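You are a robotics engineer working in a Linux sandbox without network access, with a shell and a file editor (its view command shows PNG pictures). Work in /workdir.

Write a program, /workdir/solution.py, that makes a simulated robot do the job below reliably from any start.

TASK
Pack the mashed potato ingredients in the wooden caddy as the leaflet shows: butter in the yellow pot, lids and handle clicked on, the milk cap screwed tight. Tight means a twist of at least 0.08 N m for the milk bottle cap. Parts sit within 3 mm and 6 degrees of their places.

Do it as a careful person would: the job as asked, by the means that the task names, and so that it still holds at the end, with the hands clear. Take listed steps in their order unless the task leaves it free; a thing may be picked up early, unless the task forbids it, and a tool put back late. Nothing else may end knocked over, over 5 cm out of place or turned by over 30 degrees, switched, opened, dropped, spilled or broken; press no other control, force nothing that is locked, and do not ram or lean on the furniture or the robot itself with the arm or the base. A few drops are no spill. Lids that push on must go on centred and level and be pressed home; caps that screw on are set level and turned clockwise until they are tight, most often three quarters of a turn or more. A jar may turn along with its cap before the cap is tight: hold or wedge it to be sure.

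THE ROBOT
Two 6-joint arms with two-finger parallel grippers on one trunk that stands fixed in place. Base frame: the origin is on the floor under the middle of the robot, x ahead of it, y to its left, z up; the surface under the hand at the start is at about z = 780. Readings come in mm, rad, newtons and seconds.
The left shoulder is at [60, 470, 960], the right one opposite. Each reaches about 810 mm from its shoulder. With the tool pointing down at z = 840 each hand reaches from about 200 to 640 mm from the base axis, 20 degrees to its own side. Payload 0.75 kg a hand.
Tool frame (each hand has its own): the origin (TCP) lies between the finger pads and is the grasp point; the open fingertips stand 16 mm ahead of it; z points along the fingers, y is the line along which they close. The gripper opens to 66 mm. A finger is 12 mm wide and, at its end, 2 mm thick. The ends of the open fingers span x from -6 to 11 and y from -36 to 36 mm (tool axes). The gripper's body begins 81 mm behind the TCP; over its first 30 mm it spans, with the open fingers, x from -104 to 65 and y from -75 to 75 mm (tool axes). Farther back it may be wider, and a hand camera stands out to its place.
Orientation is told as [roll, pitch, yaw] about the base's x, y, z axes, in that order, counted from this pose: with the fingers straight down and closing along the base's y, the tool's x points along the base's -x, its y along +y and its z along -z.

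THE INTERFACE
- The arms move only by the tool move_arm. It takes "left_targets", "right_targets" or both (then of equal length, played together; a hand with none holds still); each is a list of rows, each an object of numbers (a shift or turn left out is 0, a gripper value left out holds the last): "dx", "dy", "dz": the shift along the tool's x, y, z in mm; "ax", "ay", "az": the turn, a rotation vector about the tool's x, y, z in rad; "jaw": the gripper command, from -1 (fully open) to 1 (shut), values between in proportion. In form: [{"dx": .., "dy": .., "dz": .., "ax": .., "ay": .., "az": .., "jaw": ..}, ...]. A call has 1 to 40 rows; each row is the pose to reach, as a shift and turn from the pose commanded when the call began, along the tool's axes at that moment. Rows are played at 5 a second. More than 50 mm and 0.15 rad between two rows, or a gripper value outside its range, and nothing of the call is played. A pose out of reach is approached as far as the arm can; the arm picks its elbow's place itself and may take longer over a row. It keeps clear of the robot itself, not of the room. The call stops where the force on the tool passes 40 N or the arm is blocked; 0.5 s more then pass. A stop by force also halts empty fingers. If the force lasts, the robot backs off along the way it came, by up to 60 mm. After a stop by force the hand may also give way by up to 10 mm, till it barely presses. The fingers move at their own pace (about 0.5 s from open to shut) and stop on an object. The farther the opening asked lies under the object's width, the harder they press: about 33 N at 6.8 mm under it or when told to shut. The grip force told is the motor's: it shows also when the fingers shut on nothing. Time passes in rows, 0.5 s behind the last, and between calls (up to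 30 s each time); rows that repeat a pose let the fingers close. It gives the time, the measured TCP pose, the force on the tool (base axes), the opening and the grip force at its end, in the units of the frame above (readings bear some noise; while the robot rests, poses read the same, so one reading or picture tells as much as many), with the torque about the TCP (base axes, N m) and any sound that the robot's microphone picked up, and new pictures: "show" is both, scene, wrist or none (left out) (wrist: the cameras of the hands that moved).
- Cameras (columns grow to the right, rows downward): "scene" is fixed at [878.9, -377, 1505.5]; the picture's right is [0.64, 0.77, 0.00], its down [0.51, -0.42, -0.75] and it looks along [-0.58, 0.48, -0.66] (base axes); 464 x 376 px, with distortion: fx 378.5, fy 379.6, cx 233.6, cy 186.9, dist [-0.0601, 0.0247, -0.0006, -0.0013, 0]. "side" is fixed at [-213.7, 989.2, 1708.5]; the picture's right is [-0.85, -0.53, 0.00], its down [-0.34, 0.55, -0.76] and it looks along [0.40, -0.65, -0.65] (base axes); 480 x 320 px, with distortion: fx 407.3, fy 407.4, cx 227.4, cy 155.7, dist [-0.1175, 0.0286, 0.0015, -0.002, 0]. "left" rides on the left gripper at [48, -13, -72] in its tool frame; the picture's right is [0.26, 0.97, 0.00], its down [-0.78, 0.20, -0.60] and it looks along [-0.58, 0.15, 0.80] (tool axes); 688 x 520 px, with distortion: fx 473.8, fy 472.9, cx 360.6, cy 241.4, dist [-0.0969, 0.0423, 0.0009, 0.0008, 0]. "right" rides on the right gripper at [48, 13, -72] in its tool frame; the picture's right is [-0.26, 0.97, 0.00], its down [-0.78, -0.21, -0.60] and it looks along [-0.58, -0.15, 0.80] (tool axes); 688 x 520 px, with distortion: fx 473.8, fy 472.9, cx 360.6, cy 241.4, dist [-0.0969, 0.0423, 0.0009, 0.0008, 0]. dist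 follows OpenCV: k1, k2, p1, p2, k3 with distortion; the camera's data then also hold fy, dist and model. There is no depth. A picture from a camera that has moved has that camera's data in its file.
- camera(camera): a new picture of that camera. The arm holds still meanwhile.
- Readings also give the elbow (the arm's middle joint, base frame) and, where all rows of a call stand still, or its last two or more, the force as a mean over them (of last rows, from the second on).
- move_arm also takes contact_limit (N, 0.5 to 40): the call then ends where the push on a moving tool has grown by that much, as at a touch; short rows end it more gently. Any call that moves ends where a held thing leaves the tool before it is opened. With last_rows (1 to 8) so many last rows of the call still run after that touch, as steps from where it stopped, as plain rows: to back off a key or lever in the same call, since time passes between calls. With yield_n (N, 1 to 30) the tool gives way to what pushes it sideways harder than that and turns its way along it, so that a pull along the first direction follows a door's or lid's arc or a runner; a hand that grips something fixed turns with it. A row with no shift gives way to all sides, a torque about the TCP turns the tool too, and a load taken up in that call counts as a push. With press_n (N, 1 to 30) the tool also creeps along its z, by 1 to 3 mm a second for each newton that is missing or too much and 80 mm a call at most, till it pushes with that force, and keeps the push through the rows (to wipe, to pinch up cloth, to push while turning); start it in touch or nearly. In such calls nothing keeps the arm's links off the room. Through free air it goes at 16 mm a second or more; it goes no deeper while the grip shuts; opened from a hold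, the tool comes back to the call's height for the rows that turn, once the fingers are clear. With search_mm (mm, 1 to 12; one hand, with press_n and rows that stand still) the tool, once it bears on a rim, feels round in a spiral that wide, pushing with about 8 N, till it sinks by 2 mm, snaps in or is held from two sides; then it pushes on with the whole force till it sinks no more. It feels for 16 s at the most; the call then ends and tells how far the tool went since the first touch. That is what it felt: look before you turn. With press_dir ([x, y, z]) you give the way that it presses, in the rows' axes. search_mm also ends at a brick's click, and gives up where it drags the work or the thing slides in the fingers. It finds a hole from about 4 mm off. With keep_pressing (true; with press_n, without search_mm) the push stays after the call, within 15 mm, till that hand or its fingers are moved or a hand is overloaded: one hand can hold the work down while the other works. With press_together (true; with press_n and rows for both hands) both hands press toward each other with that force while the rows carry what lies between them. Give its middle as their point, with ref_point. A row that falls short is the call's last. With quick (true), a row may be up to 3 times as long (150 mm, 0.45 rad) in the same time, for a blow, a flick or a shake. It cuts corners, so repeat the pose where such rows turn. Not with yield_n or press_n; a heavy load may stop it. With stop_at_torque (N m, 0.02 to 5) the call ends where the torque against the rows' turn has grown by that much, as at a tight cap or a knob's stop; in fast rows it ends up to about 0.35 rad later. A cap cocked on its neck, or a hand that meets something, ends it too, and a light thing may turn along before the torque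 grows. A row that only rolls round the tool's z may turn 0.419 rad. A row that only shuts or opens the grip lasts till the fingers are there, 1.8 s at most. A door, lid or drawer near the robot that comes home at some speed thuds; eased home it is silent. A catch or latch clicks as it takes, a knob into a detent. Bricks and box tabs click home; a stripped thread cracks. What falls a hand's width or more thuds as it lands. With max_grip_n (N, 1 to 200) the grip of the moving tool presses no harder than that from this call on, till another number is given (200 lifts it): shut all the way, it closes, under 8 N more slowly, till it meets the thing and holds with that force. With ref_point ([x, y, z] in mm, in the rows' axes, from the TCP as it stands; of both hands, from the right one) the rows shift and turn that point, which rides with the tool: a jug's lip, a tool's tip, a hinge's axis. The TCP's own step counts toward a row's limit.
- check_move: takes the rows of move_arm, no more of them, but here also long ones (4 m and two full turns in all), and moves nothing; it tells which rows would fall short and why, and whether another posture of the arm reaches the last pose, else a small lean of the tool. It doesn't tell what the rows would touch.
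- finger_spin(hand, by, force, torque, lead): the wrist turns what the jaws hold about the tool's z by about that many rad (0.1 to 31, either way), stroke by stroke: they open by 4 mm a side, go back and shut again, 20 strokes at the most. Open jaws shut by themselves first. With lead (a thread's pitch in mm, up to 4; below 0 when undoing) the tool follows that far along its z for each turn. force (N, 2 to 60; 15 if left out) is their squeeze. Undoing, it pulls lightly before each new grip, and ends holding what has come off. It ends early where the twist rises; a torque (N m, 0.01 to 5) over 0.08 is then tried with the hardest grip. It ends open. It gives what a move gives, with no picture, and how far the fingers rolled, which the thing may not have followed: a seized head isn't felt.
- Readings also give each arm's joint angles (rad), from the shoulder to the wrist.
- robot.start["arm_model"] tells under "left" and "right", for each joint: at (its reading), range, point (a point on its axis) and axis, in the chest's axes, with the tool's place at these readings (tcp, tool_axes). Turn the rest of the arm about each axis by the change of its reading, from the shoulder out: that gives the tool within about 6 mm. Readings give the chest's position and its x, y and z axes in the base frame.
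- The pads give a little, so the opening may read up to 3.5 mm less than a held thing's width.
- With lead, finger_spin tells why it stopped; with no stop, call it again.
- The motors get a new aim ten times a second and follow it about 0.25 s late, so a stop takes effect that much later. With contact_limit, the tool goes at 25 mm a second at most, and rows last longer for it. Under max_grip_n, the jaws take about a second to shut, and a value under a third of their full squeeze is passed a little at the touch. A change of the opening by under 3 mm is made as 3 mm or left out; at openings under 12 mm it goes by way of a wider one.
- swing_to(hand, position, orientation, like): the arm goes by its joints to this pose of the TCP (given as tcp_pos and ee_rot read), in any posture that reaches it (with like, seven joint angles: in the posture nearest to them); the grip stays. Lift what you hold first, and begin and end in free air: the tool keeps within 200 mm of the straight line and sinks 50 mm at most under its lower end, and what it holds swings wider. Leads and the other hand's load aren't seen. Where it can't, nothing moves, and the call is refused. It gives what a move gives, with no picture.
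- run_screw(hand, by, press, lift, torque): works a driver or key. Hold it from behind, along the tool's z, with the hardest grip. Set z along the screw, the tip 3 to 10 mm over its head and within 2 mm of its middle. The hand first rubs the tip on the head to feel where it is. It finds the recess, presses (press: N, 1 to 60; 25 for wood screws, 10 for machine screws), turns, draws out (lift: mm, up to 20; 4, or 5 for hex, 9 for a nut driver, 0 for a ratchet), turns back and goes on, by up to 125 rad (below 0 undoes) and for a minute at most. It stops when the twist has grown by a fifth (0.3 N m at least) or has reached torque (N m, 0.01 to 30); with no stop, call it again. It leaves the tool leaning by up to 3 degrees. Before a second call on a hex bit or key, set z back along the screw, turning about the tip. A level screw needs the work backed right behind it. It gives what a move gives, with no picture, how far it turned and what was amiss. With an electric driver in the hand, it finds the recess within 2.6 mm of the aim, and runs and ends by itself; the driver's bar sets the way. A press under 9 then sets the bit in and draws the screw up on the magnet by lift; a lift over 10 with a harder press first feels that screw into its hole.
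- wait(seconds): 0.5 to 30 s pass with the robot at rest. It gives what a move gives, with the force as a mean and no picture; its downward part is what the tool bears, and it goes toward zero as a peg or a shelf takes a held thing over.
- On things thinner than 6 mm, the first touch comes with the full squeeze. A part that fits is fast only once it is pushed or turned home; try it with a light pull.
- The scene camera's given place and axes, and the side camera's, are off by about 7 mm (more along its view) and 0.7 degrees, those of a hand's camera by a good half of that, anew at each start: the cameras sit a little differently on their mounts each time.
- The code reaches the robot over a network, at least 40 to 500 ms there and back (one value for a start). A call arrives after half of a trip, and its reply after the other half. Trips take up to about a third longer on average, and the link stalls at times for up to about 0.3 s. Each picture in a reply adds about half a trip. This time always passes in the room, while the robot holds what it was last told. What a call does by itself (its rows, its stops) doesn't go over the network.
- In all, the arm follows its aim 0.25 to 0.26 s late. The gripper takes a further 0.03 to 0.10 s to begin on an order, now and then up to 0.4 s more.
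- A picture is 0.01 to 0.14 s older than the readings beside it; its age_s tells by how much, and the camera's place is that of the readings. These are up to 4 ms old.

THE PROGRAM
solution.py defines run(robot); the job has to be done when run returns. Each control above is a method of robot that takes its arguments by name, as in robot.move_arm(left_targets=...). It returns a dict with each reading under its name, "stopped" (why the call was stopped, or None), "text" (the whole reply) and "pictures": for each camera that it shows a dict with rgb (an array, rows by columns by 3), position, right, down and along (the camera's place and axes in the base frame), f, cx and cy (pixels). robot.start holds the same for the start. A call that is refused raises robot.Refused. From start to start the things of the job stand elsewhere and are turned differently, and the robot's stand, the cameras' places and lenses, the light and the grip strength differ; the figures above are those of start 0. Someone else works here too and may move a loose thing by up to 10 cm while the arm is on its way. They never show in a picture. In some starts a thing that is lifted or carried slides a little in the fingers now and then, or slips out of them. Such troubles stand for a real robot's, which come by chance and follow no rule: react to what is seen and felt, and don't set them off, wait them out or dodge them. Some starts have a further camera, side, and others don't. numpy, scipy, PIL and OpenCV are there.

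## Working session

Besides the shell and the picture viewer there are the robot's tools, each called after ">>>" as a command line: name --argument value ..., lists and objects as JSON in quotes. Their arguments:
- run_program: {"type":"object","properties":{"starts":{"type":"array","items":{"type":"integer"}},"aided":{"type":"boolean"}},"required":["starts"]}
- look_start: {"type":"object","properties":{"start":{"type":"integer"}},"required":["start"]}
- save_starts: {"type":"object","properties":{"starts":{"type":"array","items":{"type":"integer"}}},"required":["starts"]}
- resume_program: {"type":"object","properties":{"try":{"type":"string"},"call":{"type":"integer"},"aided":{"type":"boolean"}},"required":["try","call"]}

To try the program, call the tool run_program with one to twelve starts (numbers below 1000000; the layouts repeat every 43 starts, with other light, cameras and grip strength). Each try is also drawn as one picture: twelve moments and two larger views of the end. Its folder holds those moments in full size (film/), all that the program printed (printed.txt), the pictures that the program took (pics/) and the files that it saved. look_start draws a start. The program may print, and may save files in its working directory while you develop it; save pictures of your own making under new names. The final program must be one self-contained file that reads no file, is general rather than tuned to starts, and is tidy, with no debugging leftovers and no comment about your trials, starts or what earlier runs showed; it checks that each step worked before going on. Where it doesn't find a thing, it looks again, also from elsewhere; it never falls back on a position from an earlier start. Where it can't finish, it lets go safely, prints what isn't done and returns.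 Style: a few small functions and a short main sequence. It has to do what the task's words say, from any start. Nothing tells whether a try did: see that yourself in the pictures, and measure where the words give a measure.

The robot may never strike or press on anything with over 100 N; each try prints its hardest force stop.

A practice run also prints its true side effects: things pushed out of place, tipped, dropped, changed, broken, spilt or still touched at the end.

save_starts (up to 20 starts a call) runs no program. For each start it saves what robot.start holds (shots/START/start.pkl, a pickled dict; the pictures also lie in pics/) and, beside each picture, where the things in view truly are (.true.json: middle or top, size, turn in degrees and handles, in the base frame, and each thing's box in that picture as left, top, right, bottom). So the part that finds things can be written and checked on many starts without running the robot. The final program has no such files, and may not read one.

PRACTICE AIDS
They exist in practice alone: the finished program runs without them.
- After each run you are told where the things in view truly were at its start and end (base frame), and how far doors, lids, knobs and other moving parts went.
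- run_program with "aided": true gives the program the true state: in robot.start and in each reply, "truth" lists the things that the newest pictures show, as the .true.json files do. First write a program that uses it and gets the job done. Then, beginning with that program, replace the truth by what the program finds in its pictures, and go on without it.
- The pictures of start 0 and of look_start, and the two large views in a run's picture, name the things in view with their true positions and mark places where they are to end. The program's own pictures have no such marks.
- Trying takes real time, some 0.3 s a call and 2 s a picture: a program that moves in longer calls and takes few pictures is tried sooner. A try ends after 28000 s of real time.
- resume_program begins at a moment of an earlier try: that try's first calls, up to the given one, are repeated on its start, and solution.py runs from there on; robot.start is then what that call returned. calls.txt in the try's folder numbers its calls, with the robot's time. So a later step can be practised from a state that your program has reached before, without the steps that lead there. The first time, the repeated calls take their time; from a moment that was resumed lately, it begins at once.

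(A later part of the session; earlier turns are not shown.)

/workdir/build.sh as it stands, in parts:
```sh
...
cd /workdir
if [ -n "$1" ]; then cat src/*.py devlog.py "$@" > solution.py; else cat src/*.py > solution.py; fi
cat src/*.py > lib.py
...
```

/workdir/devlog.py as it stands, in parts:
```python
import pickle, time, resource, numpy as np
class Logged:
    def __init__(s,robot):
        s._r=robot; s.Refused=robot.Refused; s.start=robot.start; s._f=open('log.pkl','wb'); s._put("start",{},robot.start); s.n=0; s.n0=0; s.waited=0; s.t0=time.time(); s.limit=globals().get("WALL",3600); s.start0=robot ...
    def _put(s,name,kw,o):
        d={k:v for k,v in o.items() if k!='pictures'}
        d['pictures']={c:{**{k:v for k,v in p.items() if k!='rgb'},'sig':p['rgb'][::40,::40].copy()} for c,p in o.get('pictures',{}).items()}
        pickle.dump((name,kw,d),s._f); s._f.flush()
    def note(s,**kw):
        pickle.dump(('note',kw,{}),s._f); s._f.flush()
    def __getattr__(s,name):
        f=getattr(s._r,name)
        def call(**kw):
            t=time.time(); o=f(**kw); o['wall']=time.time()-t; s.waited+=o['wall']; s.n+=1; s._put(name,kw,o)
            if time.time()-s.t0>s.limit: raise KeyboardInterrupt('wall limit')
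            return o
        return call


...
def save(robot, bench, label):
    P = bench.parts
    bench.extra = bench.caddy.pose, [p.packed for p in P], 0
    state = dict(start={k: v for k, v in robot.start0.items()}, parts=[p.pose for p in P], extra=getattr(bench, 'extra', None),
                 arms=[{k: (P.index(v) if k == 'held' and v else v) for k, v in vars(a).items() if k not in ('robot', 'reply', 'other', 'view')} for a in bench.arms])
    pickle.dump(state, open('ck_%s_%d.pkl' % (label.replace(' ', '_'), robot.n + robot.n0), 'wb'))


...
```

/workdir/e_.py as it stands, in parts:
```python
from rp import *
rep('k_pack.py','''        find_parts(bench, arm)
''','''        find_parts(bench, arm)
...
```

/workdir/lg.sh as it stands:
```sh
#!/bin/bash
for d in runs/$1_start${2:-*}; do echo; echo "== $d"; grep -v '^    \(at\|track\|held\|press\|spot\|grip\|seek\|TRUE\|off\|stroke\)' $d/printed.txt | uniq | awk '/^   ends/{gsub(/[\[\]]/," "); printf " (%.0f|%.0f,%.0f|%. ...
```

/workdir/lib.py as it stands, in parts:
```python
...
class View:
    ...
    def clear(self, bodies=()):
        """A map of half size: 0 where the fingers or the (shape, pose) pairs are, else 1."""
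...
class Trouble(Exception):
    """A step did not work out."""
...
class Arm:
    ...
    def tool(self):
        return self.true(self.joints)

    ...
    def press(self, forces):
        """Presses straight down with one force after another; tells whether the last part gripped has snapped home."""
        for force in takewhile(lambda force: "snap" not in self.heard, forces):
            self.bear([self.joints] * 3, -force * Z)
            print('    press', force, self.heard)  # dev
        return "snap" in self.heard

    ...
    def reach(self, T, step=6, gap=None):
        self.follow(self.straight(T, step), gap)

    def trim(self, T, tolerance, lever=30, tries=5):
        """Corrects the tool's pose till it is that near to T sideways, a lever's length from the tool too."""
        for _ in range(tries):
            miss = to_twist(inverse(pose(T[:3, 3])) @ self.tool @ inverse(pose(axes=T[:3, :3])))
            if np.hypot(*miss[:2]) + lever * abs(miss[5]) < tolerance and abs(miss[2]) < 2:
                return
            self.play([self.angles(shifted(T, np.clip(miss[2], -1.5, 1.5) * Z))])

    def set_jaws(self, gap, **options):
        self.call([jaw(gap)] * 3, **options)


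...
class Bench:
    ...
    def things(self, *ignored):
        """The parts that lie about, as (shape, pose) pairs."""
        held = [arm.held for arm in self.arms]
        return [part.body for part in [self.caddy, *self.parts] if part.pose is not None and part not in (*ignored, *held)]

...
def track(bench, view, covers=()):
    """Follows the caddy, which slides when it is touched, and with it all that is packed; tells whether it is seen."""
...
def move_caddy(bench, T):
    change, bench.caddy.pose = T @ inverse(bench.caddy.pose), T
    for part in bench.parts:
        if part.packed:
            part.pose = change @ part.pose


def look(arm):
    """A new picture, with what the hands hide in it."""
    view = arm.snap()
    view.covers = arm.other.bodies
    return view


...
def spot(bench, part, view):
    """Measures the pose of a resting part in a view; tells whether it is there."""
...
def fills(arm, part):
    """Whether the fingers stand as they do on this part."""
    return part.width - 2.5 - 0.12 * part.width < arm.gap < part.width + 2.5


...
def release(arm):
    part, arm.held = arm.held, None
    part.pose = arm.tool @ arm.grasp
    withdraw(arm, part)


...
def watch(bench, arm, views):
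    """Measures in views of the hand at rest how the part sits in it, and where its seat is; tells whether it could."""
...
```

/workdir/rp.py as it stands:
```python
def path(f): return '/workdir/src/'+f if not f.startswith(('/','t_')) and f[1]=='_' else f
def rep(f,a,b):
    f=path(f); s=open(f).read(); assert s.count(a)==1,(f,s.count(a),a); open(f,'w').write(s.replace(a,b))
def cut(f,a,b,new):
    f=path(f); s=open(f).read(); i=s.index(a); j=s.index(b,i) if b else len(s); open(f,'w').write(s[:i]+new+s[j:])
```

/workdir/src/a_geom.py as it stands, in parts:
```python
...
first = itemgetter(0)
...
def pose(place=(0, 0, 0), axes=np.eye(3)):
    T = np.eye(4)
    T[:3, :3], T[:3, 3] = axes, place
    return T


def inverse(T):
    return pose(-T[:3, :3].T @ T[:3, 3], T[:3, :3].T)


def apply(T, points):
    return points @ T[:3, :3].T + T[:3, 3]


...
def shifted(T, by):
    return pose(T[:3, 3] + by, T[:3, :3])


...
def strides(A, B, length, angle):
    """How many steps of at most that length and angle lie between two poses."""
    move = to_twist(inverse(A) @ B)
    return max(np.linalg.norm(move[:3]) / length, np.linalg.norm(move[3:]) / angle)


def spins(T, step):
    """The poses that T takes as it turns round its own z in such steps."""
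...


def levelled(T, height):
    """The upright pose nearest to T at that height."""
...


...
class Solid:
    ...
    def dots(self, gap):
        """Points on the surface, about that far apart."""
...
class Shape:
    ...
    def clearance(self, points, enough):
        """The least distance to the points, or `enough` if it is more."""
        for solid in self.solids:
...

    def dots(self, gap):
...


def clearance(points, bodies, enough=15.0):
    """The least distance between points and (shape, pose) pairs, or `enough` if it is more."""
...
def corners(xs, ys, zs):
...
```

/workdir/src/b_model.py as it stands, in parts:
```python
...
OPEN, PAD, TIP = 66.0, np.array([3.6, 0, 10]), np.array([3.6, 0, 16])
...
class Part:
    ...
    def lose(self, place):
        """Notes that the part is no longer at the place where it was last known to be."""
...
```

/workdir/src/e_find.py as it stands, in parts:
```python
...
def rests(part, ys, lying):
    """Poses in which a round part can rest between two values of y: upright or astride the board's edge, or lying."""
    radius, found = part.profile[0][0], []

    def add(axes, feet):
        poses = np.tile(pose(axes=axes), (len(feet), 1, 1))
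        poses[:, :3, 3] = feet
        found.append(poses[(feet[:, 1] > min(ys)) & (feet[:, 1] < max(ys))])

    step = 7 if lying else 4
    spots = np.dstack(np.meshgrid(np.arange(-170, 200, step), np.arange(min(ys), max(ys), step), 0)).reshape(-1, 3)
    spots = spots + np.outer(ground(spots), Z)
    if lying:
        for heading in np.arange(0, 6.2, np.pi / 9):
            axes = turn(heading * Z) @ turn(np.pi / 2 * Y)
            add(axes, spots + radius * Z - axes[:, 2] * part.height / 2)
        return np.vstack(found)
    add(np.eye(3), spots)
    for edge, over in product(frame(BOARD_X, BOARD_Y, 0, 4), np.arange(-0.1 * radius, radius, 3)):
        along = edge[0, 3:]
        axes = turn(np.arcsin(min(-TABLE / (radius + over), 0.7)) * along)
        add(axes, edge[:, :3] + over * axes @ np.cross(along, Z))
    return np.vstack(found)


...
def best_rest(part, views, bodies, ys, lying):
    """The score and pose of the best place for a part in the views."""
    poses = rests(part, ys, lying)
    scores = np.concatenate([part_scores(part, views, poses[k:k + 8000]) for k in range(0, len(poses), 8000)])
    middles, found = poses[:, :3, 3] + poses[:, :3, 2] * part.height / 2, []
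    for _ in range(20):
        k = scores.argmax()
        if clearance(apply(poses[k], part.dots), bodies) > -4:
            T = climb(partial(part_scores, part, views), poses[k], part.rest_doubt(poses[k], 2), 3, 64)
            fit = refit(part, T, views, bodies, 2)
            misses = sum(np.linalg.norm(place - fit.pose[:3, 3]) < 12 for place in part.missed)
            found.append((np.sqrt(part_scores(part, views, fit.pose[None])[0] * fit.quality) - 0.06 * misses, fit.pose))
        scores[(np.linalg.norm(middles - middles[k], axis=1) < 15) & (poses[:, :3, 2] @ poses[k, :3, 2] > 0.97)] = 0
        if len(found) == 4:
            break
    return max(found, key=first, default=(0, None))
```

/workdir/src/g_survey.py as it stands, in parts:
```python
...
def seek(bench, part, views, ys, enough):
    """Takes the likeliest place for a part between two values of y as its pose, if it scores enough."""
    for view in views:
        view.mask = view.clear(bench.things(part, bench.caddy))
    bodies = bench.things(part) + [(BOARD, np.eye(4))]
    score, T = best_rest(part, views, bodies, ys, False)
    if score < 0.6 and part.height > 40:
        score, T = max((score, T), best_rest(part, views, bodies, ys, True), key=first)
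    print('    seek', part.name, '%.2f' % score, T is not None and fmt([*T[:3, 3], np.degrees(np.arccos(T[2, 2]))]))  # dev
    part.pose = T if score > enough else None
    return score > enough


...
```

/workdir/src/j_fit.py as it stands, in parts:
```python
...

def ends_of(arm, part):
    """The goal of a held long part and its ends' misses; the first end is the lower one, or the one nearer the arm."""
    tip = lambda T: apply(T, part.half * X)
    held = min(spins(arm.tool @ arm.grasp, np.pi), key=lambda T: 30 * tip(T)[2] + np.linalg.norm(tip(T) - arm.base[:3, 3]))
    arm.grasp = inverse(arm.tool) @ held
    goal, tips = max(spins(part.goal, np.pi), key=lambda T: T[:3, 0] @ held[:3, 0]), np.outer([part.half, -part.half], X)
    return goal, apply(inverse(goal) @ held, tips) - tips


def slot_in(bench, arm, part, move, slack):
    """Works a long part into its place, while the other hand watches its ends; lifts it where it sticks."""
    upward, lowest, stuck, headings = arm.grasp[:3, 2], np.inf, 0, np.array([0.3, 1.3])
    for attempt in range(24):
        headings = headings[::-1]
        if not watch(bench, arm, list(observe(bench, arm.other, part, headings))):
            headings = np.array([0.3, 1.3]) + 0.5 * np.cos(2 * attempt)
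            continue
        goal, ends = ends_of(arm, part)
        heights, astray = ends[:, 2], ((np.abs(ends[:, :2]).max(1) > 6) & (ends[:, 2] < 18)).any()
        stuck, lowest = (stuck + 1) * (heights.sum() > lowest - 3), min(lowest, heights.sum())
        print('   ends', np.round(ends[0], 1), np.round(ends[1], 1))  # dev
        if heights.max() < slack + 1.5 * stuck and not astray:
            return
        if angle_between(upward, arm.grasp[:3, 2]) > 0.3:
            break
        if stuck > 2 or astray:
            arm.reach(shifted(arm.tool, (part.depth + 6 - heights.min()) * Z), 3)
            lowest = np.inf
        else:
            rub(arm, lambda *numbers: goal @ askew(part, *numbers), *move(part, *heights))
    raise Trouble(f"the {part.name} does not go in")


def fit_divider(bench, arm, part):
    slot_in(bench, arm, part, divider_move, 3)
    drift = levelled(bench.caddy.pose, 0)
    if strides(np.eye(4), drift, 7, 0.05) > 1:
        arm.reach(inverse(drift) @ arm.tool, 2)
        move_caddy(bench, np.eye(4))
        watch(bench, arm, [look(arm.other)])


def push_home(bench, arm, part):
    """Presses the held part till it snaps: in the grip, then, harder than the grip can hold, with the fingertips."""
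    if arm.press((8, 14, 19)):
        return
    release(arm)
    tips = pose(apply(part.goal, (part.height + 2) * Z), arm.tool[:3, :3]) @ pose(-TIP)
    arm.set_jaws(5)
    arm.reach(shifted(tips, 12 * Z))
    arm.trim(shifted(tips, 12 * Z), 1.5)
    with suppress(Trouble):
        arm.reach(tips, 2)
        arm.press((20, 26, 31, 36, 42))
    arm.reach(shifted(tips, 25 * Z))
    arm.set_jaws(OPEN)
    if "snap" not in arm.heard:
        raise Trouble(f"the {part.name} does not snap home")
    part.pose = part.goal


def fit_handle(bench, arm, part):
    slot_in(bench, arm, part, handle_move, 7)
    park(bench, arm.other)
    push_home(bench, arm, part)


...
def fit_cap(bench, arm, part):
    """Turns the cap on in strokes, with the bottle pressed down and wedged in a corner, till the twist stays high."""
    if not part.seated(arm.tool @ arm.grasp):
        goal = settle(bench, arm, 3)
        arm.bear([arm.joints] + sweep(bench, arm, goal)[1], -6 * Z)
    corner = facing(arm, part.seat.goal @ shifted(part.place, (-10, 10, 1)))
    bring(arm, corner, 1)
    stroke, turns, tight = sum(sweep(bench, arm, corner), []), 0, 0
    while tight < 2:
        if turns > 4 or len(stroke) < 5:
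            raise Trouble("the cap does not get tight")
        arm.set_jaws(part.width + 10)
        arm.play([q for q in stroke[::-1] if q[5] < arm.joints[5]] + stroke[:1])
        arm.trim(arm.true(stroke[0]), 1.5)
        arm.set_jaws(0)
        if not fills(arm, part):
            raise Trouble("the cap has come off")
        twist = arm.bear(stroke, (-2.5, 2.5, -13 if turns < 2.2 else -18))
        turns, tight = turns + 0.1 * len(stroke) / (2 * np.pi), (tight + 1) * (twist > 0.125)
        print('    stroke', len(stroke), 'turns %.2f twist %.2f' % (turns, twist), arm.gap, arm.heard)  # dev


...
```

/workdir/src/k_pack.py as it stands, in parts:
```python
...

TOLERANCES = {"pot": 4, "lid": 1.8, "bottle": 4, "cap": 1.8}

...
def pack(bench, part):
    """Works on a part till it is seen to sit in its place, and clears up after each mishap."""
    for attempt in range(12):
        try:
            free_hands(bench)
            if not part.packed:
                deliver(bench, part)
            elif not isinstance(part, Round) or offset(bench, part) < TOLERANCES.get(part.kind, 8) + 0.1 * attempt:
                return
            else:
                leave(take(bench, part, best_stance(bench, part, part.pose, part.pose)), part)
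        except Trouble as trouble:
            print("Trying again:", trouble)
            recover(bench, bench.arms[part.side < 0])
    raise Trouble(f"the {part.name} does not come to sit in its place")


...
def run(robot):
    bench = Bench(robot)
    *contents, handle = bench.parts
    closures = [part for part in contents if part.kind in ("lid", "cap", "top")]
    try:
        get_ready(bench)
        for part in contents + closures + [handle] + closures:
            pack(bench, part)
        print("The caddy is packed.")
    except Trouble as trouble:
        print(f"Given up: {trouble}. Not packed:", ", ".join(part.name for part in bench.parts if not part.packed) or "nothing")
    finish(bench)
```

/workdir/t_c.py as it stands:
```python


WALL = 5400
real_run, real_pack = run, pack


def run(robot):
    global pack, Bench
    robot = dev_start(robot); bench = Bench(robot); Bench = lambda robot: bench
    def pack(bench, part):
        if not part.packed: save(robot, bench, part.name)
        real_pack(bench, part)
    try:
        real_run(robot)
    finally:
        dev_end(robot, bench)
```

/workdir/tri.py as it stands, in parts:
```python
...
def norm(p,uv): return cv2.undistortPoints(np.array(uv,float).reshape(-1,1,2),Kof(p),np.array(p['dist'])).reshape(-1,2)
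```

```bash
cd /workdir; cat > e.py <<'E'
from rp import *
rep('e_find.py','''    add(np.eye(3), spots)
''','''    add(np.eye(3), spots)
    if part.seat.packed:
        add(np.eye(3), part.goal[:3, 3] + corners(range(-16, 17, 4), range(-16, 17, 4), [1.5]))
''')
rep('e_find.py','upright or astride the board\'s edge, or lying."""','upright, astride the board\'s edge, or lying."""')
rep('e_find.py','if clearance(apply(poses[k], part.dots), bodies) > -4:','if clearance(apply(poses[k], part.dots[part.dots[:, 2] > 1]), bodies) > -4:')
rep('g_survey.py','view.clear(bench.things(part, bench.caddy))','view.clear(bench.things(part, bench.caddy, part.seat.packed and part.seat))')
cut('j_fit.py','def ends_of','def slot_in','''def ends_of(arm, part):
    """The goal of a held long part and its ends' misses; the first end is the lower one, or the one nearer the arm."""
    tip = lambda T: apply(T, part.half * X)
    held = min(spins(arm.tool @ arm.grasp, np.pi), key=lambda T: 30 * tip(T)[2] + np.linalg.norm(tip(T) - arm.base[:3, 3]))
    arm.grasp = inverse(arm.tool) @ held
    goal = max(spins(part.goal, np.pi), key=lambda T: T[:3, 0] @ held[:3, 0])
    ends = corners((part.half, -part.half), [0], [16])
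    return goal, apply(inverse(goal) @ held, ends) - ends


def put_back(bench, arm):
    """Draws the caddy back, by the part that sits in it, to where it stood at first."""
    drift = levelled(bench.caddy.pose, 0)
    if strides(np.eye(4), drift, 7, 0.05) > 1:
        arm.reach(inverse(drift) @ arm.tool, 2)
        move_caddy(bench, np.eye(4))
        watch(bench, arm, [look(arm.other)])


''')
rep('j_fit.py','''not astray:
            return
''','''not astray:
            return put_back(bench, arm)
''')
cut('j_fit.py','def fit_divider','def fit_handle','''def fit_divider(bench, arm, part):
    slot_in(bench, arm, part, divider_move, 3)


def push_home(bench, arm, part):
    """Presses the held part till it snaps: in the grip, then, harder than the grip can hold, with the fingertips."""
    if arm.press((8, 14, 19)):
        return
    release(arm)
    if isinstance(part, Round) and track(bench, view := look(arm)):
        spot(bench, part, view)
    tips = pose([*apply(part.pose, part.height * Z)[:2], part.goal[2, 3] + part.height + 2], arm.tool[:3, :3]) @ pose(-TIP)
    arm.reach(shifted(tips, 16 * Z))
    arm.trim(shifted(tips, 16 * Z), 1.5)
    arm.set_jaws(5)
    with suppress(Trouble):
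        arm.reach(tips, 2)
        arm.press((20, 26, 31, 36, 42))
    arm.set_jaws(18)
    arm.reach(shifted(tips, 25 * Z))
    arm.set_jaws(OPEN)
    if "snap" not in arm.heard:
        raise Trouble(f"the {part.name} does not snap home")


''')
rep('k_pack.py','"lid": 1.8, "bottle": 4, "cap": 1.8}','"lid": 2, "bottle": 4, "cap": 2}')
rep('k_pack.py','''    if not fills(arm, part):
        arm.held = None
        return part.lose(here)
''','''    if not fills(arm, part):
        arm.held, part.pose, part.packed = None, part.goal, True
        if part.kind != "cube" or np.linalg.norm((here - part.goal)[:2, 3]) > 12:
            part.lose(here)
        return
''')
rep('k_pack.py','''def pack(bench, part):
    """Works on a part till it is seen to sit in its place, and clears up after each mishap."""
    for attempt in range(12):
        try:
''','''def pack(bench, part, allowance=0.0):
    """Works on a part till it is seen to sit in its place, and clears up after each mishap."""
    for attempt in range(12):
        tolerance = TOLERANCES.get(part.kind, 8) + allowance + 0.1 * attempt
        try:
''')
rep('k_pack.py','TOLERANCES.get(part.kind, 8) + 0.1 * attempt:\n                return','tolerance:\n                return')
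rep('k_pack.py','''        for part in contents + closures + [handle] + closures:
            pack(bench, part)
''','''        for part in contents + closures + [handle]:
            pack(bench, part)
        for part in closures:
            pack(bench, part, 0.8)
''')
rep('t_c.py','''    def pack(bench, part):
        if not part.packed: save(robot, bench, part.name)
        real_pack(bench, part)''','''    def pack(bench, part, *a):
        if not part.packed: save(robot, bench, part.name)
        real_pack(bench, part, *a)''')
rep('devlog.py','class Logged:','''import builtins
def print(*a, **k):
    with open('dev.txt', 'a') as f: builtins.print(*a, **k, file=f)
    if str(a[0]).startswith(('Given', 'The caddy', 'wall')): builtins.print(*a, **k)
class Logged:''')
E
python3 e.py; sed -i 's#\$d/printed.txt#$(ls $d/dev.txt $d/printed.txt 2>/dev/null | head -1)#' lg.sh; ./build.sh t_c.py; python3 tr.py | cut -c1-200 | head -50
```

```text
2031 solution.py
0 [318 100] pepper(43,-443,19) cap(-59,-435,2 t23)
1 [368 -50] butter(39,413,28) salt(-59,-477,2 t90) pepper(47,-456,19)
2 [368 100] pepper(-90,-437,19)
3 [518 -50] salt(55,-472,2 t90) pepper(0,-477,19)
4 [418 -50] butter(26,440,22 t21) blueL(26,348,6) cap(-73,-479,-5)
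5 [418 -50] garlic(-78,440,22 t21) salt(31,-449,19) pepper(46,-172,31)
6 [418 -50] 
7 [318   0] garlic(-103,406,28) butter(14,419,28) pepper(-4,-459,19) cap(-61,-446,-5)
8 [468  50] garlic(-94,358,28) salt(91,-165,31) pepper(24,-469,19) cap(-51,-472,-5)
9 [518  50] salt(62,-449,19) pepper(-89,-464,19) blueL(88,425,5 t24)
10 [368   0] salt(-19,-466,19) pepper(47,-466,2 t90)
11 [368   0] salt(48,-167,31) pepper(62,-469,2 t90)
12 [368  50] pepper(-46,-460,19) blueL(115,416,6)
13 [ 518 -100] garlic(-49,400,28) pepper(12,-462,19) cap(-53,-449,-5)
14 [318 -50] pepper(30,-462,19) cap(-47,-451,-5)
15 [318 -50] garlic(-44,412,28) salt(-42,-472,2 t90) pepper(0,-465,19) blueL(105,428,4 t21)
16 [468 -50] garlic(-78,438,23 t23) salt(8,-172,31) pepper(-109,-440,19) blueL(114,425,5 t23)
17 [468   0] garlic(-85,402,28) salt(12,-174,31)
18 [468  50] garlic(-81,416,28) butter(11,413,28) salt(-111,-59,31) pepper(-100,-471,2 t90)
19 [418 -50] pepper(74,-442,19)
20 [368  50] garlic(-52,468,13 t90) butter(170,159,12) salt(-106,-451,19) pepper(-43,-446,19) blueL(118,415,6) cap(44,-169,7)
21 [318 100] garlic(-73,475,13 t90) butter(17,414,28) pepper(10,-456,19) blueL(108,406,6)
22 [468  50] butter(49,409,28) milk(-34,-465,33) salt(109,-167,31)
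23 [368 100] garlic(-97,368,28) cream(18,419,28) butter(47,350,28) pepper(-34,-455,19)
24 [468 -50] pepper(-18,-440,19) blueL(82,382,6)
25 [468  50] pepper(-110,-472,2 t90)
26 [468  50] garlic(-86,401,28) blueL(128,429,4 t20)
27 [468 100] butter(20,409,28) salt(36,-168,31) pepper(101,-476,2 t90)
28 [368 -50] salt(36,-445,19) cap(-70,-458,-5)
29 [368 -50] garlic(-88,405,28) butter(17,410,28) salt(79,-476,2 t90) pepper(3,-444,19) blueL(122,405,6)
```

>>> run_program --starts '[46,52,56,1,4,15,21,22,27]' --aided true

```text
start 46: the program ran to its end; ended at 2160 s after 806 calls; force stops 0; side effects: none; picture: runs/041_start46/film.png
truly, at the start (base frame, mm): long divider middle [660.0, -330.0, 811.0], turned -90.0 degrees; short divider middle [615.0, -330.0, 811.0], turned -90.0 degrees; short divider middle [570.0, -330.0, 811.0], turned -90.0 degrees; garlic pot middle [453.0, 325.0, 820.0], turned -90.0 degrees; celery leaves pot middle [453.0, 240.0, 820.0], turned -90.0 degrees; cream cheese pot middle [453.0, 155.0, 820.0], turned -90.0 degrees; butter pot middle [543.0, 325.0, 820.0], turned -90.0 degrees; butter cube middle [543.0, 240.0, 804.0], turned -78.0 degrees; small milk bottle middle [463.0, -245.0, 837.0], turned -90.0 degrees; salt shaker middle [573.0, -522.0, 794.0], turned 178.0 degrees; pepper shaker middle [518.0, -527.0, 811.0], turned 108.0 degrees; purple pot lid middle [633.0, 240.0, 798.0], turned -90.0 degrees; green pot lid middle [543.0, 155.0, 798.0], turned -90.0 degrees; blue pot lid middle [633.0, 325.0, 798.0], turned -90.0 degrees; yellow pot lid middle [633.0, 155.0, 798.0], turned -90.0 degrees; milk bottle cap middle [448.0, -315.0, 799.0], turned -90.0 degrees
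truly, at the end (base frame, mm): long divider middle [513.0, -47.0, 817.0], turned -89.0 degrees; short divider middle [514.0, -84.0, 817.0], turned -179.0 degrees; short divider middle [513.0, -11.0, 817.0], turned -179.0 degrees; garlic pot middle [475.0, 26.0, 826.0], turned -96.0 degrees; celery leaves pot middle [477.0, -49.0, 826.0], turned -141.0 degrees; cream cheese pot middle [550.0, 27.0, 826.0], turned -53.0 degrees; butter pot middle [551.0, -46.0, 826.0], turned -37.0 degrees; small milk bottle middle [551.0, -120.0, 843.0], turned 160.0 degrees; salt shaker middle [478.0, -105.0, 829.0], turned -77.0 degrees; pepper shaker middle [479.0, -140.0, 829.0], turned -172.0 degrees; purple pot lid middle [475.0, 26.0, 853.0], turned -106.0 degrees; green pot lid middle [477.0, -49.0, 853.0], turned -71.0 degrees; blue pot lid middle [550.0, 27.0, 853.0], turned -96.0 degrees; yellow pot lid middle [551.0, -46.0, 853.0], turned -82.0 degrees; milk bottle cap middle [551.0, -120.0, 885.0], turned -53.0 degrees; shaker top middle [479.0, -140.0, 861.0], turned -71.0 degrees
The caddy is packed.
wall 3828 waited 3377 cpu 215 MB 308 calls 806

start 52: the program ran to its end; ended at 882 s after 256 calls; force stops 0; side effects: none; picture: runs/041_start52/film.png
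truly, at the start (base frame, mm): long divider middle [660.0, -230.0, 811.0], turned -90.0 degrees; short divider middle [615.0, -230.0, 811.0], turned -90.0 degrees; short divider middle [570.0, -230.0, 811.0], turned -90.0 degrees; garlic pot middle [453.0, 425.0, 820.0], turned -90.0 degrees; celery leaves pot middle [453.0, 340.0, 820.0], turned -90.0 degrees; cream cheese pot middle [453.0, 255.0, 820.0], turned -90.0 degrees; butter pot middle [521.0, 430.0, 820.0], turned -77.0 degrees; butter cube middle [543.0, 340.0, 804.0], turned -78.0 degrees; small milk bottle middle [463.0, -145.0, 837.0], turned -90.0 degrees; salt shaker middle [580.0, -399.0, 811.0], turned 92.0 degrees; pepper shaker middle [429.0, -414.0, 811.0], turned -175.0 degrees; purple pot lid middle [633.0, 340.0, 798.0], turned -90.0 degrees; green pot lid middle [543.0, 255.0, 798.0], turned -90.0 degrees; blue pot lid middle [606.0, 475.0, 797.0], turned 127.0 degrees; yellow pot lid middle [633.0, 255.0, 798.0], turned -90.0 degrees; milk bottle cap middle [448.0, -215.0, 799.0], turned -90.0 degrees
truly, at the end (base frame, mm): long divider middle [414.0, 125.0, 811.0], turned -90.0 degrees; short divider middle [614.0, -230.0, 811.0], turned -90.0 degrees; short divider middle [569.0, -230.0, 811.0], turned -90.0 degrees; garlic pot middle [453.0, 425.0, 820.0], turned -90.0 degrees; celery leaves pot middle [453.0, 340.0, 820.0], turned -90.0 degrees; cream cheese pot middle [453.0, 255.0, 820.0], turned -90.0 degrees; butter pot middle [521.0, 430.0, 820.0], turned -78.0 degrees; butter cube middle [543.0, 340.0, 804.0], turned -78.0 degrees; small milk bottle middle [462.0, -145.0, 837.0], turned -90.0 degrees; salt shaker middle [580.0, -399.0, 811.0], turned 92.0 degrees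; pepper shaker middle [429.0, -414.0, 811.0], turned -175.0 degrees; purple pot lid middle [633.0, 340.0, 798.0], turned -90.0 degrees; green pot lid middle [543.0, 255.0, 798.0], turned -90.0 degrees; blue pot lid middle [606.0, 474.0, 797.0], turned 127.0 degrees; yellow pot lid middle [633.0, 255.0, 798.0], turned -90.0 degrees; milk bottle cap middle [447.0, -215.0, 799.0], turned -90.0 degrees
Given up: the long divider does not come to sit in its place. Not packed: long divider, left short divider, right short divider, yellow pot, green pot, blue pot, purple pot, butter, yellow lid, green lid, blue lid, purple lid, milk bottle, milk cap, salt, pepper, salt top, pepper top, handle
wall 1208 waited 771 cpu 203 MB 308 calls 256

start 56: the program ran to its end; ended at 1983 s after 786 calls; force stops 0; side effects: none; picture: runs/041_start56/film.png
truly, at the start (base frame, mm): long divider middle [660.0, -380.0, 811.0], turned -90.0 degrees; short divider middle [615.0, -380.0, 811.0], turned -90.0 degrees; short divider middle [570.0, -380.0, 811.0], turned -90.0 degrees; garlic pot middle [469.0, 300.0, 820.0], turned 13.0 degrees; celery leaves pot middle [453.0, 190.0, 820.0], turned -90.0 degrees; cream cheese pot middle [453.0, 105.0, 820.0], turned -90.0 degrees; butter pot middle [559.0, 275.0, 820.0], turned -164.0 degrees; butter cube middle [543.0, 190.0, 804.0], turned -78.0 degrees; small milk bottle middle [463.0, -295.0, 837.0], turned -90.0 degrees; salt shaker middle [508.0, -420.0, 823.0], turned -90.0 degrees; pepper shaker middle [530.0, -562.0, 811.0], turned -125.0 degrees; purple pot lid middle [633.0, 190.0, 798.0], turned -90.0 degrees; green pot lid middle [543.0, 105.0, 798.0], turned -90.0 degrees; blue pot lid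 middle [633.0, 275.0, 798.0], turned -90.0 degrees; yellow pot lid middle [633.0, 105.0, 798.0], turned -90.0 degrees; milk bottle cap middle [465.0, -549.0, 787.0], turned -131.0 degrees
truly, at the end (base frame, mm): long divider middle [514.0, -96.0, 817.0], turned -89.0 degrees; short divider middle [515.0, -133.0, 817.0], turned -179.0 degrees; short divider middle [513.0, -60.0, 817.0], turned -179.0 degrees; garlic pot middle [476.0, -24.0, 826.0], turned 47.0 degrees; celery leaves pot middle [478.0, -98.0, 826.0], turned -4.0 degrees; cream cheese pot middle [550.0, -21.0, 826.0], turned -128.0 degrees; butter pot middle [552.0, -95.0, 826.0], turned -100.0 degrees; butter cube middle [549.0, -97.0, 826.0], turned -150.0 degrees; small milk bottle middle [552.0, -170.0, 843.0], turned 79.0 degrees; salt shaker middle [478.0, -155.0, 829.0], turned 2.0 degrees; pepper shaker middle [480.0, -189.0, 829.0], turned -32.0 degrees; purple pot lid middle [476.0, -24.0, 853.0], turned -106.0 degrees; green pot lid middle [478.0, -98.0, 853.0], turned -56.0 degrees; blue pot lid middle [550.0, -21.0, 853.0], turned -77.0 degrees; yellow pot lid middle [552.0, -95.0, 853.0], turned -67.0 degrees; milk bottle cap middle [552.0, -170.0, 885.0], turned -71.0 degrees
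The caddy is packed.
wall 3349 waited 2919 cpu 200 MB 308 calls 786

start 1: the program ran to its end; ended at 1948 s after 724 calls; force stops 0; side effects: none; picture: runs/041_start1/film.png
truly, at the start (base frame, mm): long divider middle [510.0, -330.0, 811.0], turned -90.0 degrees; short divider middle [465.0, -330.0, 811.0], turned -90.0 degrees; short divider middle [420.0, -330.0, 811.0], turned -90.0 degrees; garlic pot middle [316.0, 316.0, 820.0], turned -124.0 degrees; celery leaves pot middle [303.0, 240.0, 820.0], turned -90.0 degrees; cream cheese pot middle [303.0, 155.0, 820.0], turned -90.0 degrees; butter pot middle [407.0, 363.0, 820.0], turned 64.0 degrees; butter cube middle [393.0, 240.0, 804.0], turned -78.0 degrees; small milk bottle middle [313.0, -245.0, 837.0], turned -90.0 degrees; salt shaker middle [309.0, -527.0, 794.0], turned 180.0 degrees; pepper shaker middle [415.0, -506.0, 811.0], turned -58.0 degrees; purple pot lid middle [483.0, 240.0, 798.0], turned -90.0 degrees; green pot lid middle [393.0, 155.0, 798.0], turned -90.0 degrees; blue pot lid middle [483.0, 325.0, 798.0], turned -90.0 degrees; yellow pot lid middle [483.0, 155.0, 798.0], turned -90.0 degrees; milk bottle cap middle [298.0, -315.0, 799.0], turned -90.0 degrees
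truly, at the end (base frame, mm): long divider middle [365.0, -45.0, 817.0], turned -89.0 degrees; short divider middle [366.0, -83.0, 817.0], turned -179.0 degrees; short divider middle [365.0, -9.0, 817.0], turned -179.0 degrees; garlic pot middle [328.0, 27.0, 826.0], turned -135.0 degrees; celery leaves pot middle [329.0, -48.0, 826.0], turned -91.0 degrees; cream cheese pot middle [402.0, 28.0, 826.0], turned -102.0 degrees; butter pot middle [402.0, -46.0, 826.0], turned 91.0 degrees; butter cube middle [401.0, -45.0, 826.0], turned -149.0 degrees; small milk bottle middle [404.0, -117.0, 843.0], turned 33.0 degrees; salt shaker middle [330.0, -103.0, 829.0], turned 27.0 degrees; pepper shaker middle [330.0, -138.0, 829.0], turned 28.0 degrees; purple pot lid middle [328.0, 27.0, 853.0], turned -119.0 degrees; green pot lid middle [329.0, -48.0, 853.0], turned -88.0 degrees; blue pot lid middle [402.0, 28.0, 853.0], turned -145.0 degrees; yellow pot lid middle [402.0, -46.0, 853.0], turned -120.0 degrees; milk bottle cap middle [404.0, -117.0, 885.0], turned -148.0 degrees
The caddy is packed.
wall 3291 waited 2983 cpu 142 MB 301 calls 724

start 4: the program ran to its end; ended at 2036 s after 701 calls; force stops 0; side effects: none; picture: runs/041_start4/film.png
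truly, at the start (base frame, mm): long divider middle [560.0, -330.0, 811.0], turned -90.0 degrees; short divider middle [515.0, -330.0, 811.0], turned -90.0 degrees; short divider middle [470.0, -330.0, 811.0], turned -90.0 degrees; garlic pot middle [328.0, 330.0, 820.0], turned -135.0 degrees; celery leaves pot middle [353.0, 240.0, 820.0], turned -90.0 degrees; cream cheese pot middle [353.0, 155.0, 820.0], turned -90.0 degrees; butter pot middle [444.0, 390.0, 814.0], turned -27.0 degrees; butter cube middle [443.0, 240.0, 804.0], turned -78.0 degrees; small milk bottle middle [363.0, -245.0, 837.0], turned -90.0 degrees; salt shaker middle [408.0, -370.0, 823.0], turned -90.0 degrees; pepper shaker middle [408.0, -432.0, 823.0], turned -90.0 degrees; purple pot lid middle [533.0, 240.0, 798.0], turned -90.0 degrees; green pot lid middle [443.0, 155.0, 798.0], turned -90.0 degrees; blue pot lid middle [444.0, 298.0, 798.0], turned -178.0 degrees; yellow pot lid middle [533.0, 155.0, 798.0], turned -90.0 degrees; milk bottle cap middle [345.0, -529.0, 787.0], turned -155.0 degrees
truly, at the end (base frame, mm): long divider middle [413.0, -50.0, 817.0], turned -90.0 degrees; short divider middle [414.0, -87.0, 817.0], turned -180.0 degrees; short divider middle [413.0, -13.0, 817.0], turned -180.0 degrees; garlic pot middle [377.0, 23.0, 826.0], turned -160.0 degrees; celery leaves pot middle [376.0, -51.0, 826.0], turned -142.0 degrees; cream cheese pot middle [451.0, 24.0, 826.0], turned -87.0 degrees; butter pot middle [450.0, -50.0, 826.0], turned -147.0 degrees; butter cube middle [450.0, -49.0, 826.0], turned -59.0 degrees; small milk bottle middle [452.0, -124.0, 843.0], turned 47.0 degrees; salt shaker middle [378.0, -108.0, 829.0], turned -11.0 degrees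; pepper shaker middle [378.0, -142.0, 829.0], turned -11.0 degrees; purple pot lid middle [377.0, 23.0, 853.0], turned -131.0 degrees; green pot lid middle [376.0, -51.0, 853.0], turned -128.0 degrees; blue pot lid middle [451.0, 24.0, 853.0], turned 154.0 degrees; yellow pot lid middle [450.0, -50.0, 853.0], turned -78.0 degrees; milk bottle cap middle [452.0, -124.0, 885.0], turned -146.0 degrees
The caddy is packed.
wall 3441 waited 3043 cpu 169 MB 309 calls 701

start 15: the program ran to its end; ended at 2066 s after 735 calls; force stops 0; side effects: none; picture: runs/041_start15/film.png
truly, at the start (base frame, mm): long divider middle [460.0, -330.0, 811.0], turned -90.0 degrees; short divider middle [415.0, -330.0, 811.0], turned -90.0 degrees; short divider middle [370.0, -330.0, 811.0], turned -90.0 degrees; garlic pot middle [274.0, 362.0, 820.0], turned 167.0 degrees; celery leaves pot middle [253.0, 240.0, 820.0], turned -90.0 degrees; cream cheese pot middle [253.0, 155.0, 820.0], turned -90.0 degrees; butter pot middle [343.0, 325.0, 820.0], turned -90.0 degrees; butter cube middle [343.0, 240.0, 804.0], turned -78.0 degrees; small milk bottle middle [263.0, -245.0, 837.0], turned -90.0 degrees; salt shaker middle [276.0, -522.0, 794.0], turned -177.0 degrees; pepper shaker middle [318.0, -515.0, 811.0], turned 160.0 degrees; purple pot lid middle [433.0, 240.0, 798.0], turned -90.0 degrees; green pot lid middle [343.0, 155.0, 798.0], turned -90.0 degrees; blue pot lid middle [423.0, 378.0, 796.0], turned 47.0 degrees; yellow pot lid middle [433.0, 155.0, 798.0], turned -90.0 degrees; milk bottle cap middle [248.0, -315.0, 799.0], turned -90.0 degrees
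truly, at the end (base frame, mm): long divider middle [313.0, -44.0, 817.0], turned -89.0 degrees; short divider middle [314.0, -81.0, 817.0], turned -179.0 degrees; short divider middle [313.0, -8.0, 817.0], turned -179.0 degrees; garlic pot middle [276.0, 29.0, 826.0], turned 148.0 degrees; celery leaves pot middle [277.0, -45.0, 826.0], turned -79.0 degrees; cream cheese pot middle [349.0, 30.0, 826.0], turned -71.0 degrees; butter pot middle [350.0, -43.0, 826.0], turned -125.0 degrees; butter cube middle [347.0, -40.0, 826.0], turned -59.0 degrees; small milk bottle middle [352.0, -117.0, 843.0], turned 112.0 degrees; salt shaker middle [278.0, -102.0, 829.0], turned -11.0 degrees; pepper shaker middle [277.0, -137.0, 829.0], turned -116.0 degrees; purple pot lid middle [276.0, 29.0, 853.0], turned -122.0 degrees; green pot lid middle [277.0, -45.0, 853.0], turned -84.0 degrees; blue pot lid middle [349.0, 30.0, 853.0], turned -25.0 degrees; yellow pot lid middle [350.0, -43.0, 853.0], turned -141.0 degrees; milk bottle cap middle [352.0, -117.0, 885.0], turned -77.0 degrees
The caddy is packed.
wall 3525 waited 3215 cpu 147 MB 299 calls 735

start 21: the program ran to its end; ended at 1979 s after 769 calls; force stops 0; side effects: none; picture: runs/041_start21/film.png
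truly, at the start (base frame, mm): long divider middle [460.0, -180.0, 811.0], turned -90.0 degrees; short divider middle [415.0, -180.0, 811.0], turned -90.0 degrees; short divider middle [370.0, -180.0, 811.0], turned -90.0 degrees; garlic pot middle [245.0, 575.0, 805.0], turned -179.0 degrees; celery leaves pot middle [253.0, 390.0, 820.0], turned -90.0 degrees; cream cheese pot middle [253.0, 305.0, 820.0], turned -90.0 degrees; butter pot middle [335.0, 514.0, 820.0], turned -19.0 degrees; butter cube middle [343.0, 390.0, 804.0], turned -78.0 degrees; small milk bottle middle [263.0, -95.0, 837.0], turned -90.0 degrees; salt shaker middle [308.0, -220.0, 823.0], turned -90.0 degrees; pepper shaker middle [328.0, -356.0, 811.0], turned -133.0 degrees; purple pot lid middle [433.0, 390.0, 798.0], turned -90.0 degrees; green pot lid middle [343.0, 305.0, 798.0], turned -90.0 degrees; blue pot lid middle [426.0, 506.0, 798.0], turned -152.0 degrees; yellow pot lid middle [433.0, 305.0, 798.0], turned -90.0 degrees; milk bottle cap middle [248.0, -165.0, 799.0], turned -90.0 degrees
truly, at the end (base frame, mm): long divider middle [312.0, 101.0, 817.0], turned -89.0 degrees; short divider middle [314.0, 64.0, 817.0], turned -179.0 degrees; short divider middle [312.0, 137.0, 817.0], turned 1.0 degrees; garlic pot middle [275.0, 174.0, 826.0], turned 79.0 degrees; celery leaves pot middle [276.0, 100.0, 826.0], turned -111.0 degrees; cream cheese pot middle [350.0, 175.0, 826.0], turned -114.0 degrees; butter pot middle [350.0, 102.0, 826.0], turned -75.0 degrees; butter cube middle [351.0, 106.0, 826.0], turned -177.0 degrees; small milk bottle middle [351.0, 27.0, 843.0], turned 118.0 degrees; salt shaker middle [278.0, 43.0, 829.0], turned -37.0 degrees; pepper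 shaker middle [277.0, 9.0, 829.0], turned -85.0 degrees; purple pot lid middle [275.0, 174.0, 853.0], turned -137.0 degrees; green pot lid middle [276.0, 100.0, 853.0], turned -137.0 degrees; blue pot lid middle [350.0, 175.0, 853.0], turned 128.0 degrees; yellow pot lid middle [350.0, 102.0, 853.0], turned -144.0 degrees; milk bottle cap middle [351.0, 27.0, 885.0], turned -69.0 degrees
The caddy is packed.
wall 3531 waited 3115 cpu 184 MB 305 calls 769

start 22: the program ran to its end; ended at 2050 s after 777 calls; force stops 0; side effects: none; picture: runs/041_start22/film.png
truly, at the start (base frame, mm): long divider middle [610.0, -230.0, 811.0], turned -90.0 degrees; short divider middle [565.0, -230.0, 811.0], turned -90.0 degrees; short divider middle [520.0, -230.0, 811.0], turned -90.0 degrees; garlic pot middle [376.0, 437.0, 820.0], turned 1.0 degrees; celery leaves pot middle [403.0, 340.0, 820.0], turned -90.0 degrees; cream cheese pot middle [403.0, 255.0, 820.0], turned -90.0 degrees; butter pot middle [517.0, 459.0, 820.0], turned 89.0 degrees; butter cube middle [493.0, 340.0, 804.0], turned -78.0 degrees; small milk bottle middle [434.0, -415.0, 825.0], turned -13.0 degrees; salt shaker middle [577.0, -117.0, 823.0], turned -66.0 degrees; pepper shaker middle [458.0, -332.0, 823.0], turned -90.0 degrees; purple pot lid middle [583.0, 340.0, 798.0], turned -90.0 degrees; green pot lid middle [493.0, 255.0, 798.0], turned -90.0 degrees; blue pot lid middle [583.0, 425.0, 798.0], turned -90.0 degrees; yellow pot lid middle [583.0, 255.0, 798.0], turned -90.0 degrees; milk bottle cap middle [398.0, -215.0, 799.0], turned -90.0 degrees
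truly, at the end (base frame, mm): long divider middle [464.0, 52.0, 817.0], turned -89.0 degrees; short divider middle [466.0, 15.0, 817.0], turned -179.0 degrees; short divider middle [464.0, 88.0, 817.0], turned 1.0 degrees; garlic pot middle [427.0, 123.0, 826.0], turned -40.0 degrees; celery leaves pot middle [427.0, 51.0, 826.0], turned -111.0 degrees; cream cheese pot middle [501.0, 126.0, 826.0], turned -100.0 degrees; butter pot middle [502.0, 52.0, 826.0], turned 42.0 degrees; butter cube middle [500.0, 54.0, 826.0], turned -134.0 degrees; small milk bottle middle [502.0, -23.0, 843.0], turned -150.0 degrees; salt shaker middle [429.0, -7.0, 829.0], turned -23.0 degrees; pepper shaker middle [431.0, -40.0, 829.0], turned -41.0 degrees; purple pot lid middle [427.0, 123.0, 853.0], turned -123.0 degrees; green pot lid middle [427.0, 51.0, 853.0], turned -132.0 degrees; blue pot lid middle [501.0, 126.0, 853.0], turned -129.0 degrees; yellow pot lid middle [502.0, 52.0, 853.0], turned -110.0 degrees; milk bottle cap middle [502.0, -23.0, 885.0], turned -78.0 degrees
The caddy is packed.
wall 3542 waited 3139 cpu 193 MB 304 calls 777

start 27: the program ran to its end; ended at 2372 s after 863 calls; force stops 0; side effects: none; picture: runs/041_start27/film.png
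truly, at the start (base frame, mm): long divider middle [610.0, -180.0, 811.0], turned -90.0 degrees; short divider middle [565.0, -180.0, 811.0], turned -90.0 degrees; short divider middle [520.0, -180.0, 811.0], turned -90.0 degrees; garlic pot middle [400.0, 503.0, 820.0], turned 36.0 degrees; celery leaves pot middle [403.0, 390.0, 820.0], turned -90.0 degrees; cream cheese pot middle [403.0, 305.0, 820.0], turned -90.0 degrees; butter pot middle [488.0, 509.0, 820.0], turned 125.0 degrees; butter cube middle [493.0, 390.0, 804.0], turned -78.0 degrees; small milk bottle middle [413.0, -95.0, 837.0], turned -90.0 degrees; salt shaker middle [504.0, -68.0, 823.0], turned -34.0 degrees; pepper shaker middle [569.0, -376.0, 794.0], turned -177.0 degrees; purple pot lid middle [583.0, 390.0, 798.0], turned -90.0 degrees; green pot lid middle [493.0, 305.0, 798.0], turned -90.0 degrees; blue pot lid middle [583.0, 475.0, 798.0], turned -90.0 degrees; yellow pot lid middle [583.0, 305.0, 798.0], turned -90.0 degrees; milk bottle cap middle [398.0, -165.0, 799.0], turned -90.0 degrees
truly, at the end (base frame, mm): long divider middle [469.0, 95.0, 817.0], turned -92.0 degrees; short divider middle [469.0, 59.0, 817.0], turned 178.0 degrees; short divider middle [471.0, 132.0, 817.0], turned -2.0 degrees; garlic pot middle [435.0, 171.0, 826.0], turned -13.0 degrees; celery leaves pot middle [432.0, 95.0, 826.0], turned -126.0 degrees; cream cheese pot middle [508.0, 169.0, 826.0], turned -116.0 degrees; butter pot middle [506.0, 94.0, 826.0], turned 28.0 degrees; small milk bottle middle [503.0, 21.0, 843.0], turned 161.0 degrees; salt shaker middle [431.0, 40.0, 829.0], turned -7.0 degrees; pepper shaker middle [430.0, 6.0, 829.0], turned -57.0 degrees; purple pot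 lid middle [435.0, 171.0, 853.0], turned -110.0 degrees; green pot lid middle [432.0, 95.0, 853.0], turned -133.0 degrees; blue pot lid middle [508.0, 169.0, 853.0], turned -141.0 degrees; yellow pot lid middle [506.0, 94.0, 853.0], turned -125.0 degrees; milk bottle cap middle [503.0, 21.0, 885.0], turned 27.0 degrees; shaker top middle [430.0, 6.0, 861.0], turned -106.0 degrees
The caddy is packed.
wall 3975 waited 3571 cpu 198 MB 309 calls 863
```

```bash
cd /workdir
./lg.sh 041 52 60 | cut -c1-400; for s in 46 56 1 4 15 21 22 27; do echo "== $s"; grep 'Trying\|crack' runs/041_start$s/dev.txt | uniq -c | cut -c1-150; done
```

```text
== runs/041_start52

long divider right False cost 4.76 tilt 35 t244 call 64
long divider left 0.59 tilt 15 t337 call 89
  ! the fingers missed the long divider
long divider left 0.48 tilt 15 t387 call 104
  ! the fingers missed the long divider
long divider left 0.48 tilt 15 t433 call 118
  ! the fingers missed the long divider
long divider left 0.48 tilt 15 t485 call 134
  ! the fingers missed the long divider
long divider left 0.47 tilt 15 t533 call 149
  ! the fingers missed the long divider
long divider left 0.48 tilt 15 t584 call 165
  ! the fingers missed the long divider
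long divider left 0.48 tilt 15 t632 call 180
  ! the fingers missed the long divider
long divider left 0.49 tilt 15 t681 call 195
  ! the fingers missed the long divider
long divider left 0.54 tilt 15 t733 call 212
  ! the fingers missed the long divider
long divider left 0.53 tilt 15 t780 call 226
  ! the fingers missed the long divider
long divider left 0.57 tilt 15 t826 call 240
  ! the fingers missed the long divider
Given up: the long divider does not come to sit in its place. Not packed: long divider, left short divider, right short divider, yellow pot, green pot, blue pot, purple pot, butter, yellow lid, green lid, blue lid, purple lid, milk bottle, milk cap, salt, pepper, salt top, pepper top, handle
wall 1208 waited 771 cpu 203 MB 308 calls 256
== 46
      1 Trying again: the purple pot is not where it was, or out of reach
      1 Trying again: the yellow lid is not where it was, or out of reach
== 56
      1 Trying again: the yellow pot is not where it was, or out of reach
== 1
== 4
== 15
== 21
      1 Trying again: the left hand was stopped: stopped in row 8 (left hand): the held thing left the tool; the commanded pose is now the measured on
== 22
== 27
      1 Trying again: the yellow pot is not where it was, or out of reach
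```

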